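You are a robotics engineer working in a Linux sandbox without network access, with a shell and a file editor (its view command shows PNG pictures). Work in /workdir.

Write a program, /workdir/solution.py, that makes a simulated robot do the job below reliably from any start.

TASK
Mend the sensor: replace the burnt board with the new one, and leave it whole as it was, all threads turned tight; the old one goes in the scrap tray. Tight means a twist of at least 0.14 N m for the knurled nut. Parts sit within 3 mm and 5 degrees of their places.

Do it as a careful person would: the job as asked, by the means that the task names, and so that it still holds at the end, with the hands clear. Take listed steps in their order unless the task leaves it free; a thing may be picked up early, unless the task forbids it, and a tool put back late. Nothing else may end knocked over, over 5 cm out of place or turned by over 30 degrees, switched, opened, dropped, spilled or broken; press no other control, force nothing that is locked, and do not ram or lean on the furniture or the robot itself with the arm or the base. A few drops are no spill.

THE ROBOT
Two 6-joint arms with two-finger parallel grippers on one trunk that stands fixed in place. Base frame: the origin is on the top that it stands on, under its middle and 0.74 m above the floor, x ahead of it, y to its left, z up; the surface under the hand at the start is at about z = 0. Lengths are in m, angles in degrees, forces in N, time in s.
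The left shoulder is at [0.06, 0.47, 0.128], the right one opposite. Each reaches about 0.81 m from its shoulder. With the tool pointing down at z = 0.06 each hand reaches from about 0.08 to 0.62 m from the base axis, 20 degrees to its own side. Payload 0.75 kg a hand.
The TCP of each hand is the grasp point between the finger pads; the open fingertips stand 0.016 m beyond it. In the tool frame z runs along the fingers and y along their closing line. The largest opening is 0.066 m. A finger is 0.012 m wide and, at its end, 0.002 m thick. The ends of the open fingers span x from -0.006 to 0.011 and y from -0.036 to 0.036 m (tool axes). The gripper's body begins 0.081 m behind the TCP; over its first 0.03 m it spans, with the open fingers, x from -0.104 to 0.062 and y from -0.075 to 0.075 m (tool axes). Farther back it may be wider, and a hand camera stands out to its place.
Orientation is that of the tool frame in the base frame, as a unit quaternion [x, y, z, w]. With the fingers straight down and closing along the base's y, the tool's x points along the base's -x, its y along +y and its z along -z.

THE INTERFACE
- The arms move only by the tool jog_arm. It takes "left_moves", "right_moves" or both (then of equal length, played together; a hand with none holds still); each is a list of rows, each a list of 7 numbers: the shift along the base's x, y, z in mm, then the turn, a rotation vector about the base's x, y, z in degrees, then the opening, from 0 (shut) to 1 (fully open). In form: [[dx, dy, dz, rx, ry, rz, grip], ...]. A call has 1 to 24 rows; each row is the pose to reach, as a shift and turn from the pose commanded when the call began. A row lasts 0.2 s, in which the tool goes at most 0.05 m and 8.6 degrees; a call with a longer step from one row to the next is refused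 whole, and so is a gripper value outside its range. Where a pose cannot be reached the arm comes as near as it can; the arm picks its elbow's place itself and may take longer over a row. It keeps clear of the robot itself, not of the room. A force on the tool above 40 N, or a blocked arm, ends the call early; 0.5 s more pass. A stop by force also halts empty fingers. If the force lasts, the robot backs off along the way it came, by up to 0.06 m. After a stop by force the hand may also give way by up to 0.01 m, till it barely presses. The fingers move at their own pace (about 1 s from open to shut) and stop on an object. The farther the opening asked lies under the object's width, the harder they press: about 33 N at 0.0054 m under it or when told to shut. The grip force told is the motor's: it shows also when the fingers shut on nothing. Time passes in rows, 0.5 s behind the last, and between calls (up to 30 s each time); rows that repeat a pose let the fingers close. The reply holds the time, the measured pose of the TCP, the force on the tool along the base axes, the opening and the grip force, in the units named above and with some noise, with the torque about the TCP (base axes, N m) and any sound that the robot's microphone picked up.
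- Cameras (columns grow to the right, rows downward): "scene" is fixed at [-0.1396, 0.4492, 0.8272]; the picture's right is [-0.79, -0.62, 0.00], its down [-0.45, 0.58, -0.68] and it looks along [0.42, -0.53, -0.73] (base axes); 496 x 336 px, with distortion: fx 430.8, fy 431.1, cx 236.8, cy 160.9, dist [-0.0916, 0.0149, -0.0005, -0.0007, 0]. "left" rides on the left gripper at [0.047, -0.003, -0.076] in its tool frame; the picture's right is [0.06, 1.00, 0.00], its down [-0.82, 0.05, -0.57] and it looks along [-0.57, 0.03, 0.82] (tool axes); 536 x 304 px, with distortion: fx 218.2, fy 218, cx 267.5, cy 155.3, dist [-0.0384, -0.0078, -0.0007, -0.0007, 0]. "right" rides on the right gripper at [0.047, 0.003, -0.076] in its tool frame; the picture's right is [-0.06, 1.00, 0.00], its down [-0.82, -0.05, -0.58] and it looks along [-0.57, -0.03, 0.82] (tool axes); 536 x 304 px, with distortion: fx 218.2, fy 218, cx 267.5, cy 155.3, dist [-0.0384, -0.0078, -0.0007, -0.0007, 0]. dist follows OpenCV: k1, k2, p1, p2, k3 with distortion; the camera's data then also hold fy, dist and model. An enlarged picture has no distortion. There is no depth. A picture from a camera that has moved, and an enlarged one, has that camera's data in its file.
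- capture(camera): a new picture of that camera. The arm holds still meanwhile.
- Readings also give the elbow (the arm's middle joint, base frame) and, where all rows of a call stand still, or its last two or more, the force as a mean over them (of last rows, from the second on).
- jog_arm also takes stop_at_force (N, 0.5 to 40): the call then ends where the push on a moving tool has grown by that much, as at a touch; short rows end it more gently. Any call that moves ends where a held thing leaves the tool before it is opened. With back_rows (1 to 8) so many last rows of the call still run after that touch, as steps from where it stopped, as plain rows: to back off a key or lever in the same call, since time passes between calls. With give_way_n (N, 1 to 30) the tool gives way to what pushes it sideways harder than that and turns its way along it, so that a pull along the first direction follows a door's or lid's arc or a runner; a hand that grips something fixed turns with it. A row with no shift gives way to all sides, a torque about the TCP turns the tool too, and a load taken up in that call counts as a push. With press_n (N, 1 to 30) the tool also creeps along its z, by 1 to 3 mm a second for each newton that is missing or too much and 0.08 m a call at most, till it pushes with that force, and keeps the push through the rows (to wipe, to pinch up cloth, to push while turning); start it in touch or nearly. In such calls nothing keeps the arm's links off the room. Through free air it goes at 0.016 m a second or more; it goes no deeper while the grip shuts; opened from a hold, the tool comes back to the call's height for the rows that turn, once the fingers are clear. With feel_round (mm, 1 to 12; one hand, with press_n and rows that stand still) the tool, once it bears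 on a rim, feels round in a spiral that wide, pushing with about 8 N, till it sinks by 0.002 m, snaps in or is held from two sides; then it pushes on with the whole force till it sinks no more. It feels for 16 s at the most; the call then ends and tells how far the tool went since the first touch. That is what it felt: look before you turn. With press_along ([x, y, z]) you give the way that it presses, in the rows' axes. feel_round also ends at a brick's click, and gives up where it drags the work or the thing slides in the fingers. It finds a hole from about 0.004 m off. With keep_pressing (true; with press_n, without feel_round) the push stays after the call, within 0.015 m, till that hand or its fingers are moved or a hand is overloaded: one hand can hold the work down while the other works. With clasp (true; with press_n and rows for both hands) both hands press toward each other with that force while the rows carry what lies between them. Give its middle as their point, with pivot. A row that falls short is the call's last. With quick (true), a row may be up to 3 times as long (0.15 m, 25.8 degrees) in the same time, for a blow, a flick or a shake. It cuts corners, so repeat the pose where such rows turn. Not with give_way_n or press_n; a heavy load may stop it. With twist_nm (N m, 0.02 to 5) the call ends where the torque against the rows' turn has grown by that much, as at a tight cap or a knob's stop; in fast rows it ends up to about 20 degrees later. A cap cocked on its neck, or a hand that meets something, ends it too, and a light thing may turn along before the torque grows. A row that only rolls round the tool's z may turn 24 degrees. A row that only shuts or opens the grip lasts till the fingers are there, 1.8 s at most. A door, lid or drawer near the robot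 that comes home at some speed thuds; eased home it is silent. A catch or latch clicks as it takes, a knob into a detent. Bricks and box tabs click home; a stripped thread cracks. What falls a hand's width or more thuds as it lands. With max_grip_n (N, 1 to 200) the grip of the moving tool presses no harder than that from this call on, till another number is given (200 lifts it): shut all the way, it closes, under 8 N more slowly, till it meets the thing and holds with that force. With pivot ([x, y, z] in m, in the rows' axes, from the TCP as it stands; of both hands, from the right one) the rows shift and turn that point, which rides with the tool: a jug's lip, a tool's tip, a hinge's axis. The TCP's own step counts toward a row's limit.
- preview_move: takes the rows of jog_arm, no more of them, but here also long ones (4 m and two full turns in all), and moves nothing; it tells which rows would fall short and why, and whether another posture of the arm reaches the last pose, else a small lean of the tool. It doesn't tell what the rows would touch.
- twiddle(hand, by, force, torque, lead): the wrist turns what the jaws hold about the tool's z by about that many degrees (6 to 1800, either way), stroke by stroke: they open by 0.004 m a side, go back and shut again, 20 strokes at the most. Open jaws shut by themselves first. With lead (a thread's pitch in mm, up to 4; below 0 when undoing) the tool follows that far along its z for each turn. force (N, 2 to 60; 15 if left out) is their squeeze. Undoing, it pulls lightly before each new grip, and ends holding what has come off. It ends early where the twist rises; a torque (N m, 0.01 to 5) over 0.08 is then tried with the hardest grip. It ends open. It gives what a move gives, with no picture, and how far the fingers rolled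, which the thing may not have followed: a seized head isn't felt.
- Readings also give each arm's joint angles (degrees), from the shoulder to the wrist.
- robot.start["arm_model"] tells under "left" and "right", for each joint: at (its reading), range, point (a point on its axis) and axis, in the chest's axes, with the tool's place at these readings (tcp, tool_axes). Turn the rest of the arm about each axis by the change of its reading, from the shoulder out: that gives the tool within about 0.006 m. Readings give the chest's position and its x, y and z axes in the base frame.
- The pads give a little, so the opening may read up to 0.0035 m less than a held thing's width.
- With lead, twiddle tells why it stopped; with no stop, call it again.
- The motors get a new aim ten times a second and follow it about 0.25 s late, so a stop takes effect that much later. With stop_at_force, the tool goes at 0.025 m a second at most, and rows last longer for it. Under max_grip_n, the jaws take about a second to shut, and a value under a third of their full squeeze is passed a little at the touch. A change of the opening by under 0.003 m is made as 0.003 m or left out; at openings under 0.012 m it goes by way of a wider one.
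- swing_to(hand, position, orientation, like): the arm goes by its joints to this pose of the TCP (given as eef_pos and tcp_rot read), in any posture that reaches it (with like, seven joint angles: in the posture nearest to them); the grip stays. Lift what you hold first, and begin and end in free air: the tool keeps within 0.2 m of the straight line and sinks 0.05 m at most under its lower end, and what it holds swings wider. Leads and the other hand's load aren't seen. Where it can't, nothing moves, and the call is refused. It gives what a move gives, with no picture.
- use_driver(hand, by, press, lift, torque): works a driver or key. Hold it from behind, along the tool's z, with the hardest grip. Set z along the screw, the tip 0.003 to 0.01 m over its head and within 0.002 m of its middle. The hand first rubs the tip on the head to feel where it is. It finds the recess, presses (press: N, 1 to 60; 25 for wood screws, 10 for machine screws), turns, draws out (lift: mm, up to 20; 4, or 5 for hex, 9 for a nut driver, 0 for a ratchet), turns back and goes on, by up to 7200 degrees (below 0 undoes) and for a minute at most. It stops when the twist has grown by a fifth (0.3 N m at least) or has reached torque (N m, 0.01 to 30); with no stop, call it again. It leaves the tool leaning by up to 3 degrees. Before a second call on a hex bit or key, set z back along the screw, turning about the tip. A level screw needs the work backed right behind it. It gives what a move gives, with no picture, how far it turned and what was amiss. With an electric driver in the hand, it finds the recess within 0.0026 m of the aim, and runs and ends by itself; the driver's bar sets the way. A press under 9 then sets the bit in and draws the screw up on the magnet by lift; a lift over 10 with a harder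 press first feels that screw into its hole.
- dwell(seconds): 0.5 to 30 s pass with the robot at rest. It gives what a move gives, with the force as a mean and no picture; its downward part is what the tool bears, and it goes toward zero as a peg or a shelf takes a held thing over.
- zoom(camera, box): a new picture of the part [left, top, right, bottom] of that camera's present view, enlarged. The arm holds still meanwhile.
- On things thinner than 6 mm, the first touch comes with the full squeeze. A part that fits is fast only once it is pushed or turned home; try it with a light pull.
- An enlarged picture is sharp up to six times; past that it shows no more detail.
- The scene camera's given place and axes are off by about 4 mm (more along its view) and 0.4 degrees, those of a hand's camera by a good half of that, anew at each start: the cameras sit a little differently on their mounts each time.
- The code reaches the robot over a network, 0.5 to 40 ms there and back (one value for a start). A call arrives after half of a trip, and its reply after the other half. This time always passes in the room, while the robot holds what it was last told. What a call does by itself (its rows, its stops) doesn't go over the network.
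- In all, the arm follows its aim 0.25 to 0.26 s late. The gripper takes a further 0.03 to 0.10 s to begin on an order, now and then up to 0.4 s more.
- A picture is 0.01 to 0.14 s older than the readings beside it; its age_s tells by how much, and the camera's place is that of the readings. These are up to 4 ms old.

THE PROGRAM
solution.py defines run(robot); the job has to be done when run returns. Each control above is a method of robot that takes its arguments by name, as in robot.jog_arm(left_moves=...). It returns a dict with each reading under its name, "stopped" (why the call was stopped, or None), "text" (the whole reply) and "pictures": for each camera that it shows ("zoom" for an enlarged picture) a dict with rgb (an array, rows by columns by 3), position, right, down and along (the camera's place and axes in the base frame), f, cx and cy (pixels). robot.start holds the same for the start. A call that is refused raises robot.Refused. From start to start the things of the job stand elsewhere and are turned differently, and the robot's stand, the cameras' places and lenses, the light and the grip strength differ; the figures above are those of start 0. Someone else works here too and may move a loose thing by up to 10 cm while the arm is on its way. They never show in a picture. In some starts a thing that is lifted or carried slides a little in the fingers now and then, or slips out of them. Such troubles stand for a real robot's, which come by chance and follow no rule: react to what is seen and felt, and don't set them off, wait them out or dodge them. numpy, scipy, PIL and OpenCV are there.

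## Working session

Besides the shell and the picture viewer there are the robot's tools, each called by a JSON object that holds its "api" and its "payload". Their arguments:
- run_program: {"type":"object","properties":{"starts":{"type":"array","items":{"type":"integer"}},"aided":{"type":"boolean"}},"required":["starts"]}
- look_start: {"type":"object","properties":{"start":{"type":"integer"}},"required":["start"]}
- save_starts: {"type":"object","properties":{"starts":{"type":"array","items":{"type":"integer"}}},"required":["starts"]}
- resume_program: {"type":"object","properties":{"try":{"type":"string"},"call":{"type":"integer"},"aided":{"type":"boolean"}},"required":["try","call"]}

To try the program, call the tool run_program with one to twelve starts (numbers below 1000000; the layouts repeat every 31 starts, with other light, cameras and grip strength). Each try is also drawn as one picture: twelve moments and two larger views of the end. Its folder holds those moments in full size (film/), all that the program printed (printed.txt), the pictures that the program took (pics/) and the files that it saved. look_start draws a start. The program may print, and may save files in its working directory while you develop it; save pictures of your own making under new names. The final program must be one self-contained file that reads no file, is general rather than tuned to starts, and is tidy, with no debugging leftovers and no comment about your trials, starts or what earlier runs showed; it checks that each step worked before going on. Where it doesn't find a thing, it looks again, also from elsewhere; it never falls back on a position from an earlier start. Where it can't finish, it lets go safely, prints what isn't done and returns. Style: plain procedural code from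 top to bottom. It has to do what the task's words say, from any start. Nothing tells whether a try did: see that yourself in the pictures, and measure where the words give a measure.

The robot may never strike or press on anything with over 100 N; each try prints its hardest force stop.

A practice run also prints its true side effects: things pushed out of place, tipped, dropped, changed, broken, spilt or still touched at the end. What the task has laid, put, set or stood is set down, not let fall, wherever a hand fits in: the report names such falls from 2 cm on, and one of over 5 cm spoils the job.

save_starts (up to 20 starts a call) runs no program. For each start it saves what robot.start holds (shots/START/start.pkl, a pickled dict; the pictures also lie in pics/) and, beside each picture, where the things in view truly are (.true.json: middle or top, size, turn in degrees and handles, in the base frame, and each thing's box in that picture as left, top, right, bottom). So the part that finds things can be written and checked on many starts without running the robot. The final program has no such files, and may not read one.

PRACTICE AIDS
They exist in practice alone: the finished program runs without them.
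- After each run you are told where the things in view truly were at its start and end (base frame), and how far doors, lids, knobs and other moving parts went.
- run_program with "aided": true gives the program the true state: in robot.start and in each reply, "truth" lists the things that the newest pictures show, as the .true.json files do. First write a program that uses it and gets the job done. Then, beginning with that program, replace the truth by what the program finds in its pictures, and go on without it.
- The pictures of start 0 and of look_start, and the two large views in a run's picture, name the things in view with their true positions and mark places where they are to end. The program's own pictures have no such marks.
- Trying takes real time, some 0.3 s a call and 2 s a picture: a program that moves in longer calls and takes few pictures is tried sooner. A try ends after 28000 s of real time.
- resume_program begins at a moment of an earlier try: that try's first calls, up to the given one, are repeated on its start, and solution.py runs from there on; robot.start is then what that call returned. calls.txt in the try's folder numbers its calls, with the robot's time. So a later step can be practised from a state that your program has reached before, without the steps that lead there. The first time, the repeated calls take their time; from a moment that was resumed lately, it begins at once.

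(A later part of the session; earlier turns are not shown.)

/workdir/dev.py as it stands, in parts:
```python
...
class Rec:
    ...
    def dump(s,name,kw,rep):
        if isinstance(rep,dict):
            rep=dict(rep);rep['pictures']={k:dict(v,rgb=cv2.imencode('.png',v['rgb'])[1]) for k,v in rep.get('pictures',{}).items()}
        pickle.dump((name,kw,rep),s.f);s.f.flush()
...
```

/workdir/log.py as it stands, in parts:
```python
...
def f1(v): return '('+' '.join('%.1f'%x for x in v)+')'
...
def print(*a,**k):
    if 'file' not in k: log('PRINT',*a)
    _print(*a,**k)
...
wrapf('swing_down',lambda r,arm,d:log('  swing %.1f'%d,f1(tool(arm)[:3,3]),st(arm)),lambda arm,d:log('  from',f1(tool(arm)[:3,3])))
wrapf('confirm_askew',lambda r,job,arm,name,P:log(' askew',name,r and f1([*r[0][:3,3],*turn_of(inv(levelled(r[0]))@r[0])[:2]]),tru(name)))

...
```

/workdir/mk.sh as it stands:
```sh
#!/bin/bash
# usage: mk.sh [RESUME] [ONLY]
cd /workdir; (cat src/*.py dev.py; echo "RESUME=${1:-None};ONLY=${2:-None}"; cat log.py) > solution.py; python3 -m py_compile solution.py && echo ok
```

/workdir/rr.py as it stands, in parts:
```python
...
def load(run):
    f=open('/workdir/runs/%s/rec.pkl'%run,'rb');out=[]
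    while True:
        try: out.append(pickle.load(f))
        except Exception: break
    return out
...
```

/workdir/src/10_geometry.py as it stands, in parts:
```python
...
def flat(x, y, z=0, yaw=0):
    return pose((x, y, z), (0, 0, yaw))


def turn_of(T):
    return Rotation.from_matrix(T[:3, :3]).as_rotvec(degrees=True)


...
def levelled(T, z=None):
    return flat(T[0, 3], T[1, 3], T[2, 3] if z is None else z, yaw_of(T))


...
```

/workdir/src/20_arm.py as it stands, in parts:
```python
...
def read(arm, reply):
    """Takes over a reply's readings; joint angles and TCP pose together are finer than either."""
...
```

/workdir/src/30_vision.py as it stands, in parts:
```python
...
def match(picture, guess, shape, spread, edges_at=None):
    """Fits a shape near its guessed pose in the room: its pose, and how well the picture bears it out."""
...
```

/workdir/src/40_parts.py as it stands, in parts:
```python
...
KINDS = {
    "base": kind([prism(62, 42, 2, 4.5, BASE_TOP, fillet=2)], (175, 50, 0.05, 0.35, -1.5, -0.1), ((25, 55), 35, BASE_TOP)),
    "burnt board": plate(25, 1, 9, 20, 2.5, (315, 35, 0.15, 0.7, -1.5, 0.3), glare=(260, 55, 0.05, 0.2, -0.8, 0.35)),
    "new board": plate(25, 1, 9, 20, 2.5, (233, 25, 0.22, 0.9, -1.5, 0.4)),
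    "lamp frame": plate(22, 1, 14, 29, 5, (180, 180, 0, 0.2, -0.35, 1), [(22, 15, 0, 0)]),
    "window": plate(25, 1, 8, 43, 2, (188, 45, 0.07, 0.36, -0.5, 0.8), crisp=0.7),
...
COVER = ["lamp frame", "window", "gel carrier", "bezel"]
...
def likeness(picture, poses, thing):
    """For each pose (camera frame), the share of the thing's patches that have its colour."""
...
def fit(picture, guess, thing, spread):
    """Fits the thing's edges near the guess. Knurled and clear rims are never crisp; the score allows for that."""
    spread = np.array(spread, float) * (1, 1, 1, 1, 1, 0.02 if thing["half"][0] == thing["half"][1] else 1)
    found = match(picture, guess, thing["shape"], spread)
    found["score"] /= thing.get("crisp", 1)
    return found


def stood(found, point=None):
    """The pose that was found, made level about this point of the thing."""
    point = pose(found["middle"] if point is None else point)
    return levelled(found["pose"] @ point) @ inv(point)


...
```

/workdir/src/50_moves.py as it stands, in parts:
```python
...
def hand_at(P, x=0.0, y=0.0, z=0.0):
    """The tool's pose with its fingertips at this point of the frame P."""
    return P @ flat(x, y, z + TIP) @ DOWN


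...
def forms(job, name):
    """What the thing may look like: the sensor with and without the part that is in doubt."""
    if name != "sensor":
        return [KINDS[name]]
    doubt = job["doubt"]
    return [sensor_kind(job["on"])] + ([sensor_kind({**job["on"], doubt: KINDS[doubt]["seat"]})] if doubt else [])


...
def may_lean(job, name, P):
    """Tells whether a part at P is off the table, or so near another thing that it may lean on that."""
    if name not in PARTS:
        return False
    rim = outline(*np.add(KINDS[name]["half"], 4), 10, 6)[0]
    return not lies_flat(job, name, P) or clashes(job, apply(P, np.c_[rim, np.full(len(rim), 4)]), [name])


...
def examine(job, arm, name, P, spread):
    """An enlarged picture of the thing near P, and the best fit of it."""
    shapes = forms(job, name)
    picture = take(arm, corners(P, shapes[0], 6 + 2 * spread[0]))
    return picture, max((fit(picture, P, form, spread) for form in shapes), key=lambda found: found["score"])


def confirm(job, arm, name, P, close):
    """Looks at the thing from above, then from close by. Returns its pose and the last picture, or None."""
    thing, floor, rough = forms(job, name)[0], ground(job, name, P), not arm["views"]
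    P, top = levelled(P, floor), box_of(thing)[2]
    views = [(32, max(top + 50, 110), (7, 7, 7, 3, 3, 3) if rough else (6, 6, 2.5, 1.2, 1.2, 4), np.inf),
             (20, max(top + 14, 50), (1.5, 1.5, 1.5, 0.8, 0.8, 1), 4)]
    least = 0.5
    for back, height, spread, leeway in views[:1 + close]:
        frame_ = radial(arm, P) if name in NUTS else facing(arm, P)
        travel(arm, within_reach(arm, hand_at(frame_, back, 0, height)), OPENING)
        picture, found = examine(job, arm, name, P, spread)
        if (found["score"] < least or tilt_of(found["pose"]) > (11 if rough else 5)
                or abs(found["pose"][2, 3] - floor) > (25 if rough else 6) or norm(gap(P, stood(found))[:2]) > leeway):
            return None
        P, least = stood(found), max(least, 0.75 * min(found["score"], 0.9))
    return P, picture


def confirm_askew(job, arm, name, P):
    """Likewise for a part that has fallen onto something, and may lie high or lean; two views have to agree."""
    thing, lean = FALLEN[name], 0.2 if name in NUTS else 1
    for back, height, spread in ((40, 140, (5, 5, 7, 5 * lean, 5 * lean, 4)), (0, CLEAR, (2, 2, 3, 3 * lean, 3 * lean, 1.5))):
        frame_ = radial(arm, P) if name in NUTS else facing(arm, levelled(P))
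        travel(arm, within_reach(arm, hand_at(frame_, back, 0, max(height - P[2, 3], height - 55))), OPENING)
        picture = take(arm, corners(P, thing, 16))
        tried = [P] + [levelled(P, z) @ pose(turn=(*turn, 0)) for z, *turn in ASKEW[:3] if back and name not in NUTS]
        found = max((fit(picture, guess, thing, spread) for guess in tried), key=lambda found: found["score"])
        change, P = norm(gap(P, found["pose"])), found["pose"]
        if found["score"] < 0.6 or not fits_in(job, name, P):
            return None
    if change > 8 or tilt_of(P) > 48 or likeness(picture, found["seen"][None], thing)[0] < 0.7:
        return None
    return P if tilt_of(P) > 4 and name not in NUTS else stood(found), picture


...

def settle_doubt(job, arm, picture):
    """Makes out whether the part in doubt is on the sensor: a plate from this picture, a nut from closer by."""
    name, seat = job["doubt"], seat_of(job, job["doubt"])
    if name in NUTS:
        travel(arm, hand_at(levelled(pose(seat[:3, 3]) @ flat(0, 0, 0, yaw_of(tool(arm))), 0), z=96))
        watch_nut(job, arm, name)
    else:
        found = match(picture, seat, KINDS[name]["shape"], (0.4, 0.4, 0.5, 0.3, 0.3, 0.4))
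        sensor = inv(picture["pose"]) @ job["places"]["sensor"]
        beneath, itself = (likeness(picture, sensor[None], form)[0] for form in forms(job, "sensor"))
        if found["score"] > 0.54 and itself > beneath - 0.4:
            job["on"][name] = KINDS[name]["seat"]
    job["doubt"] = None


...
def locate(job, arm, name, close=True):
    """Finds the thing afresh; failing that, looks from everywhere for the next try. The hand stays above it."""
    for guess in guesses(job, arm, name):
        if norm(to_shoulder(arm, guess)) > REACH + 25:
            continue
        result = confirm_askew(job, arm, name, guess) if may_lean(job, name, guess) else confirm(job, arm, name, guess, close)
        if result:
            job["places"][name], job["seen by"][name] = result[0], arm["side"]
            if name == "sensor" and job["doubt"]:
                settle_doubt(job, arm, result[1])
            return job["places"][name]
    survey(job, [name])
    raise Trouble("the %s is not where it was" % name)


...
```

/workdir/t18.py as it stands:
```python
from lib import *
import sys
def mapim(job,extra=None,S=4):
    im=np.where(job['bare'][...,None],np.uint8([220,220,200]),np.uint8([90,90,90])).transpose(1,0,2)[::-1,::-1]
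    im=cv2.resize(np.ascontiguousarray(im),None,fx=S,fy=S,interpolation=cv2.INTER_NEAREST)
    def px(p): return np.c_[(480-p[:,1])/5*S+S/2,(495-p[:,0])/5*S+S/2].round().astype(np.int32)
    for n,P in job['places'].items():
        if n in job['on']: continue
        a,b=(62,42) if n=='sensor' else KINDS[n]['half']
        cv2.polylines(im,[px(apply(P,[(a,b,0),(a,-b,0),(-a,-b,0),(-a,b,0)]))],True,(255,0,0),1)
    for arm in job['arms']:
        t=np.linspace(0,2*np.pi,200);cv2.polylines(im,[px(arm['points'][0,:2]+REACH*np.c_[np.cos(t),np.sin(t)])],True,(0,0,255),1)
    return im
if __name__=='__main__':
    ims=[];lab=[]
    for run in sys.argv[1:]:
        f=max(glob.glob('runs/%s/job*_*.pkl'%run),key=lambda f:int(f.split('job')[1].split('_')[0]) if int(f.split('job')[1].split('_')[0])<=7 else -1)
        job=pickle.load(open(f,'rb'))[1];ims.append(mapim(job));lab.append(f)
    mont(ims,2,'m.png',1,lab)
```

```bash
cd /workdir && grep -n "^\[40[0-9] " runs/036_start21/log.txt | head -20; grep -n "^\[38[0-6] " runs/037_start313/log.txt | head; python3 t20.py | tail -32
```

```text
243:[404 483]    rec 0.87 n405 (0.6 -0.3 2.6 1.1 -0.1 0.1) tilt 1.1
244:[404 483]  located left lamp frame (340.2 189.4 2.6 90.1) [(338, 192, 0, -91.0, 0)]  1
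245:[404 483] STEP 7 put the burnt board in the scrap tray
246:[406 492]   go z132 (-8.8 0.5 -2.3 -0.4 0.0 -0.1) F(-1.7 -9.5 -1.6) Tz0.01 w66.1 
247:[407 492]    rec 0.77 n670 (4.4 18.1 -0.6 3.4 -0.6 -2.9) tilt 3.5
248:[407 492]  located right sensor (173.8 41.8 -0.7 36.4) [(180, 35, 0, -141.0, 0)] {} 1
249:[409 493]    rec 0.68 n672 (-1.3 1.7 2.3 3.1 1.3 -0.0) tilt 3.3
241:[382 469]    rec 0.87 n404 (0.8 0.3 -0.0 0.0 -0.2 0.1) tilt 0.2
242:[382 469]  located left lamp frame (88.9 128.9 -0.0 109.7) [(82, 126, 0, -70.0, 0)]  1
243:[382 469] STEP 7 advance burnt board scrap tray
244:[383 472]   go z265 (6.4 2.1 -2.1 -0.2 0.4 -0.4) F(-4.5 -1.3 -5.4) Tz0.05 w65.8 
245:[384 476]   go z132 (-5.7 -0.2 -2.3 -0.4 0.5 0.1) F(-2.9 -10.7 -2.6) Tz0.04 w66.0 
246:[385 476]    rec 0.76 n669 (-9.3 -6.8 -0.0 -1.6 2.6 1.7) tilt 3.1
247:[385 476]  located right sensor (229.0 11.8 -0.1 69.7) [(222, 18, 0, -112.0, 0)] {} 1
0 left (130 160) (300 70) (220 210) (340 130) (90 240) (250 330) burnt(260 -20)
1 left (330 80) (310 140) (190 210) (110 170) (340 200) (410 270) burnt(160 -50)
2 right (200 -220) (240 -170) (280 -80) (190 -280) (330 -160) (220 -20) new(160 40)
3 left (280 120) (160 120) (360 60) (210 180) (320 180) (90 180)
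4 right (220 -50) (260 -10) (180 -130) (300 -70) (90 -180) (170 -260)
5 right (240 -60) (220 -110) (100 -190) (190 -200) (310 -70) (400 -100)
6 right (240 -100) (190 -140) (300 -20) (90 -190) (170 -230) (230 -300)
7 left (330 150) (230 100) (250 190) (160 120) (140 250) (220 300) burnt(220 0)
8 right (220 -60) (260 -20) (180 -140) (330 -40) (90 -190) (390 -340)
9 left (90 220) (250 100) (300 150) (190 280) (370 190) (320 40) burnt(210 20)
10 right (250 -70) (170 -160) (90 -200) (310 -40) (380 -350) (420 -230)
11 right (240 -70) (260 -20) (100 -180) (180 -200) (330 -40) (280 -380)
12 left (110 170) (230 160) (310 70) (160 240) (230 280) (230 -10) burnt(140 -50)
13 right (220 -130) (260 -170) (150 -140) (180 -270) (90 -240) (420 -400) new(200 40)
14 right (230 -70) (250 -20) (90 -190) (180 -210) (310 -50) (300 -360)
15 left (360 120) (240 130) (300 190) (170 130) (390 210) (190 260) burnt(200 -10)
16 left (170 120) (210 160) (270 90) (190 280) (350 120) (370 240) burnt(200 30)
17 left (210 100) (230 230) (290 150) (240 310) (360 60) (250 30) burnt(160 30)
18 right (260 -90) (120 -160) (340 -50) (140 -250) (390 -390) (110 30)
19 left (250 90) (90 200) (230 240) (310 120) (250 340) (290 20) burnt(200 -40)
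20 left (250 90) (230 140) (170 110) (380 260) (200 230) (100 220) burnt(260 0)
21 left (150 130) (260 110) (330 40) (200 190) (300 170) (90 190)
22 right (200 -190) (130 -180) (190 -280) (90 -240) (260 -340) (380 -310) new(170 50)
23 left (260 90) (270 150) (180 110) (220 230) (130 230) (90 120) burnt(240 -20)
24 left (90 180) (270 90) (160 240) (340 100) (370 210) (330 330) burnt(200 -40)
25 right (210 -140) (250 -90) (90 -220) (180 -230) (330 -70) (300 -400) new(260 20)
26 right (170 -240) (240 -100) (320 -60) (280 -380) (380 -410) (230 -30) new(180 40)
27 right (310 -60) (180 -120) (110 -170) (180 -240) (130 30) (270 -370)
28 left (300 80) (120 160) (220 240) (350 120) (110 240) (400 190) burnt(200 -40)
29 left (320 40) (320 100) (270 180) (120 170) (190 280) (360 190)
30 right (340 -80) (170 -110) (210 -200) (110 -180) (140 -10) (220 -300)
```

```bash
cd /workdir && python3 - <<'EOF'
def sub(f,a,b):
    s=open(f).read();assert s.count(a)==1,(f,a,s.count(a));open(f,'w').write(s.replace(a,b))
P,M,J='src/40_parts.py','src/50_moves.py','src/60_job.py'
sub(M,'''Returns its pose and the last picture, or None."""''','''Returns its pose, or None."""''')
sub(M,'''        picture, found = examine(job, arm, name, P, spread)
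        if (found["score"] < least''','''        found = examine(job, arm, name, P, spread)[1]
        if (found["score"] < least''')
sub(M,'''    return P, picture
''','''    return P
''')
sub(M,'''else stood(found), picture
''','''else stood(found)
''')
sub(M,'''def settle_doubt(job, arm, picture):
    """Makes out whether the part in doubt is on the sensor: a plate from this picture, a nut from closer by."""''',
'''def settle_doubt(job, arm):
    """From above the sensor, makes out whether the part in doubt is on it."""''')
sub(M,'''        found = match(picture, seat, KINDS[name]["shape"], (0.4, 0.4, 0.5, 0.3, 0.3, 0.4))
        sensor = inv(picture["pose"]) @ job["places"]["sensor"]
        beneath, itself = (likeness(picture, sensor[None], form)[0] for form in forms(job, "sensor"))
''','''        picture, sensor = examine(job, arm, "sensor", job["places"]["sensor"], (1.5, 1.5, 1.5, 1.5, 1.5, 1))
        found = match(picture, sensor["pose"] @ flat(0, 0, KINDS[name]["seat"]), KINDS[name]["shape"], [0.4] * 6)
        beneath, itself = (likeness(picture, sensor["seen"][None], form)[0] for form in forms(job, "sensor"))
''')
sub(M,'''        result = confirm_askew(job, arm, name, guess) if may_lean(job, name, guess) else confirm(job, arm, name, guess, close)
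        if result:
            job["places"][name], job["seen by"][name] = result[0], arm["side"]
            if name == "sensor" and job["doubt"]:
                settle_doubt(job, arm, result[1])
''','''        askew = may_lean(job, name, guess)
        P = confirm_askew(job, arm, name, guess) if askew else confirm(job, arm, name, guess, close)
        if P is not None:
            job["places"][name], job["seen by"][name] = P, arm["side"]
            if name == "sensor" and job["doubt"]:
                settle_doubt(job, arm)
''')
sub('log.py','''r and f1([*r[0][:3,3],*turn_of(inv(levelled(r[0]))@r[0])[:2]])''','''r is not None and f1([*r[:3,3],*turn_of(inv(levelled(r))@r)[:2]])''')
EOF
cat > t27.py <<'EOF'
from lib import *
D=pickle.load(open('tmp/doubt.pkl','rb'))
rows={}
for run,n,step,k,p,P in D:
    order=['burnt board' if step<8 else 'new board']+COVER
    for pres,idx in ((True,n-1),(False,n)):
        if not 0<=idx<5: continue
        name=order[idx];K=KINDS[name]
        job=dict(on={o:KINDS[o]['seat'] for o in order[:idx]},doubt=name)
        F=forms(job,'sensor')
        s=max((fit(p,P,f,(1.5,1.5,1.5,1.5,1.5,1)) for f in F),key=lambda f:f['score'])
        f=match(p,s['pose']@flat(0,0,K['seat']),K['shape'],[0.4]*6)
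        b,i=(likeness(p,s['seen'][None],o)[0] for o in F)
        rows.setdefault((name,pres),[]).append((s['score'],f['score'],i-b,i,(f['score']>0.54 and i>b-0.4)==pres))
    p.pop('maps',None);p.pop('colours',None)
pickle.dump(rows,open('tmp/doubt_rows.pkl','wb'))
for key,r in sorted(rows.items()):
    a=np.array(r);print(key,len(a),a.min(0),np.median(a,0),a.max(0))
EOF
time python3 t27.py
```

```text
('bezel', False) 51 [ 0.78  0.25 -1.    0.    1.  ] [ 0.8   0.42 -1.    0.    1.  ] [ 0.84  0.5  -1.    0.    1.  ]
('bezel', True) 47 [0.79 0.74 1.   1.   1.  ] [0.83 0.76 1.   1.   1.  ] [0.85 0.79 1.   1.   1.  ]
('burnt board', True) 28 [ 0.71  0.67 -0.25  0.75  1.  ] [0.76 0.78 0.   1.   1.  ] [0.81 0.82 0.   1.   1.  ]
('gel carrier', False) 48 [ 0.73  0.33 -1.    0.    1.  ] [ 0.78  0.47 -1.    0.    1.  ] [ 0.84  0.58 -1.    0.    1.  ]
('gel carrier', True) 51 [0.78 0.71 1.   1.   1.  ] [0.8  0.76 1.   1.   1.  ] [0.84 0.78 1.   1.   1.  ]
('lamp frame', False) 63 [ 0.7   0.18 -1.    0.    1.  ] [ 0.76  0.34 -1.    0.    1.  ] [ 0.81  0.47 -0.12  0.62  1.  ]
('lamp frame', True) 55 [0.77 0.79 1.   1.   1.  ] [0.81 0.84 1.   1.   1.  ] [0.84 0.86 1.   1.   1.  ]
('new board', False) 10 [ 0.69  0.02 -1.    0.    1.  ] [ 0.78  0.04 -1.    0.    1.  ] [ 0.8   0.06 -1.    0.    1.  ]
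('new board', True) 35 [ 0.7   0.63 -0.25  0.75  1.  ] [0.76 0.75 0.   1.   1.  ] [0.81 0.8  0.   1.   1.  ]
('window', False) 55 [ 0.77  0.14 -0.75  0.25  1.  ] [ 0.81  0.38 -0.25  0.75  1.  ] [ 0.84  0.45 -0.12  0.88  1.  ]
('window', True) 48 [0.73 0.64 0.   1.   1.  ] [0.78 0.72 0.44 1.   1.  ] [0.84 0.81 1.   1.   1.  ]
real	1m30.953s
user	1m28.238s
sys	0m1.195s
```

```bash
cd /workdir && ./mk.sh "'037_start339/job9_477.pkl'" "[9]"
```

```text
ok
```

{"api": "resume_program", "payload": {"try": "037_start339", "call": 477, "aided": true}}

```text
start 339: the program ran to its end; ended at 630 s after 46 calls; force stops 0; side effects: none; picture: runs/039_start339/film.png
truly, at the start (base frame, m): sensor base middle [0.221, 0.038, 0.041], turned -93.0 degrees; board middle [0.309, 0.316, 0.008], turned -85.0 degrees; lamp frame middle [0.221, 0.038, 0.036], turned -93.0 degrees; acrylic window middle [0.221, 0.038, 0.047], turned -93.0 degrees; gel carrier middle [0.221, 0.038, 0.06], turned -93.0 degrees; sensor bezel middle [0.221, 0.038, 0.063], turned -93.0 degrees; knurled nut middle [0.224, 0.076, 0.073], turned -93.0 degrees; knurled nut middle [0.219, 0.0, 0.073], turned -93.0 degrees; burnt board middle [0.221, 0.038, 0.028], turned -93.0 degrees; scrap top [0.331, -0.131, 0.004], turned -107.0 degrees; scrap tray middle [0.331, -0.131, 0.013], turned -107.0 degrees; touch sensor leaflet middle [0.549, 0.121, 0.133], turned -85.0 degrees; backdrop cloth middle [0.324, 0.508, 0.02], its own corners [[0.223, 0.583, 0.005], [0.269, 0.487, 0.001], [0.374, 0.417, 0.001], [0.364, 0.628, 0.001]], 28% lying open
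truly, at the end (base frame, m): sensor base middle [0.221, 0.038, 0.041], turned -93.0 degrees; board middle [0.221, 0.037, 0.028], turned -94.0 degrees; lamp frame middle [0.221, 0.038, 0.036], turned 86.0 degrees; acrylic window middle [0.114, 0.149, 0.004], turned -81.0 degrees; gel carrier middle [0.204, 0.187, 0.01], turned -63.0 degrees; sensor bezel middle [0.324, 0.129, 0.004], turned -52.0 degrees; knurled nut middle [0.125, 0.06, 0.007], turned -120.0 degrees; knurled nut middle [0.324, 0.038, 0.007], turned -97.0 degrees; burnt board middle [0.332, -0.13, 0.012], turned -106.0 degrees; scrap top [0.331, -0.131, 0.004], turned -107.0 degrees; backdrop cloth middle [0.324, 0.508, 0.02], its own corners [[0.223, 0.583, 0.005], [0.269, 0.487, 0.001], [0.374, 0.417, 0.001], [0.364, 0.628, 0.001]], 28% lying open; scrap tray middle [0.331, -0.131, 0.013], turned -107.0 degrees
The sensor is mended, both nuts are tight and the burnt board is in the scrap tray.
```

```bash
cd /workdir && cat runs/039_start339/log.txt | cut -c1-190
```

```text
[0 0] STEP 9 advance lamp frame sensor
[3 571]   go z132 (-0.3 -1.6 -6.5 -1.0 0.2 -0.5) F(-2.8 -9.1 -3.2) Tz-0.01 w65.9 
[4 571]    rec 0.76 n671 (-0.8 -0.9 -0.3 -0.3 0.5 0.1) tilt 0.6
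[6 572]    rec 0.77 n670 (-1.6 -0.1 0.2 -0.4 -0.4 -0.0) tilt 0.6
[6 572]  located right sensor (216.8 37.0 -0.2 86.3) [(221, 38, 0, -93.0, 0)] {} 1
[10 580]    rec 0.91 n316 (-0.3 0.2 -1.0 0.2 0.2 -0.2) tilt 0.3
[12 581]    rec 0.90 n309 (-0.2 -0.5 -0.1 0.4 0.0 0.1) tilt 0.4
[12 581]  located right lamp frame (35.0 -76.7 -1.1 111.2) [(40, -76, 0, -68.0, 0)]  1
[12 581]   down (42.3 -95.3 19.9) open 55
[13 582]   settle True (0.4 -0.1 2.1 -0.0 -0.1 -0.4)
[14 584]   go z4 (0.8 0.6 0.7 0.1 0.1 0.0) F(0.0 -1.0 2.9) Tz0.02 w55.1 
[15 585]   settle True (0.7 0.5 -0.0 0.1 0.1 0.1)
[17 587]   shut lamp frame (42.9 -95.2 20.4) F(-0.6 -2.7 0.1) Tz0.02 w43.2 
[18 590]   go z6 (0.6 0.4 2.0 0.1 -0.2 0.5) F(-0.6 6.4 -2.8) Tz0.01 w43.2 
[19 591]   go z19 (0.6 1.9 2.2 0.2 -0.2 0.3) F(0.5 1.2 -5.0) Tz0.06 w43.2 
[21 592]    rec 0.79 n287 (0.3 0.2 1.0 0.4 0.4 0.5) tilt 0.7
[21 592]   grasp True (20.4 0.2 -20.5 0.3 0.4 0.1) [(56, -108, 108, -68.0, 0)] [(221, 38, 0, -93.0, 0)]
[23 599]   go z115 (2.4 0.5 -6.8 0.0 0.8 0.2) F(-7.0 -12.2 -3.0) Tz0.01 w43.2 
[24 599]    rec 0.79 n417 (0.9 -0.1 0.8 -0.3 -0.3 -0.0) tilt 0.4
[24 599]  glanced sensor
[26 601]    rec 0.72 n286 (-0.0 -0.0 0.1 0.2 -0.2 -0.1) tilt 0.4
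[26 601]   grasp True (20.4 0.2 -20.4 0.5 0.2 0.0) [(220, 38, 96, 87.0, 0)] [(221, 38, 0, -93.0, 0)]
[28 603]   settle True (0.4 -0.0 -0.7 -0.1 0.1 -0.1)
[28 603]   from (218.6 57.5 105.5)
[30 606]   swing 95.2 (218.8 57.3 95.7) F(-1.9 -6.3 0.5) Tz-0.06 w43.2 
[31 606]    rec 0.85 n286 (-0.0 -0.0 -0.0 -0.2 0.0 0.0) tilt 0.7
[31 606]   grasp True (20.3 0.1 -20.5 0.3 0.2 0.0) [(222, 37, 74, 87.0, 1)] [(221, 38, 0, -93.0, 0)]
[32 609]   go z28 (-0.3 -0.2 6.0 0.6 -0.4 -0.3) F(0.8 5.1 14.1) Tz-0.08 w43.2 
[39 622]    rec 0.69 n672 (0.2 0.3 -0.2 0.3 1.5 0.0) tilt 1.5
[39 622]    rec 0.82 n755 (2.1 0.3 0.4 -0.1 0.4 -0.3) tilt 0.5
[41 623]    rec 0.66 n671 (-0.1 0.4 -0.5 0.1 0.0 0.2) tilt 0.1
[41 623]    rec 0.81 n757 (-0.1 0.5 0.1 0.0 0.1 0.1) tilt 0.1
[42 623]    rec 0.66 n671 (0.2 -0.1 -0.2 0.1 -0.0 0.1) tilt 0.1
[42 623]    rec 0.82 n757 (0.2 0.0 0.4 0.0 0.0 -0.0) tilt 0.1
[42 623]  located left sensor (216.2 39.7 0.5 86.1) [(221, 38, 0, -93.0, 0)] {} 2
[42 623] PRINT The sensor is mended, both nuts are tight and the burnt board is in the scrap tray.
[46 630] END
```

```bash
cd /workdir && ./mk.sh None None
```

```text
ok
```

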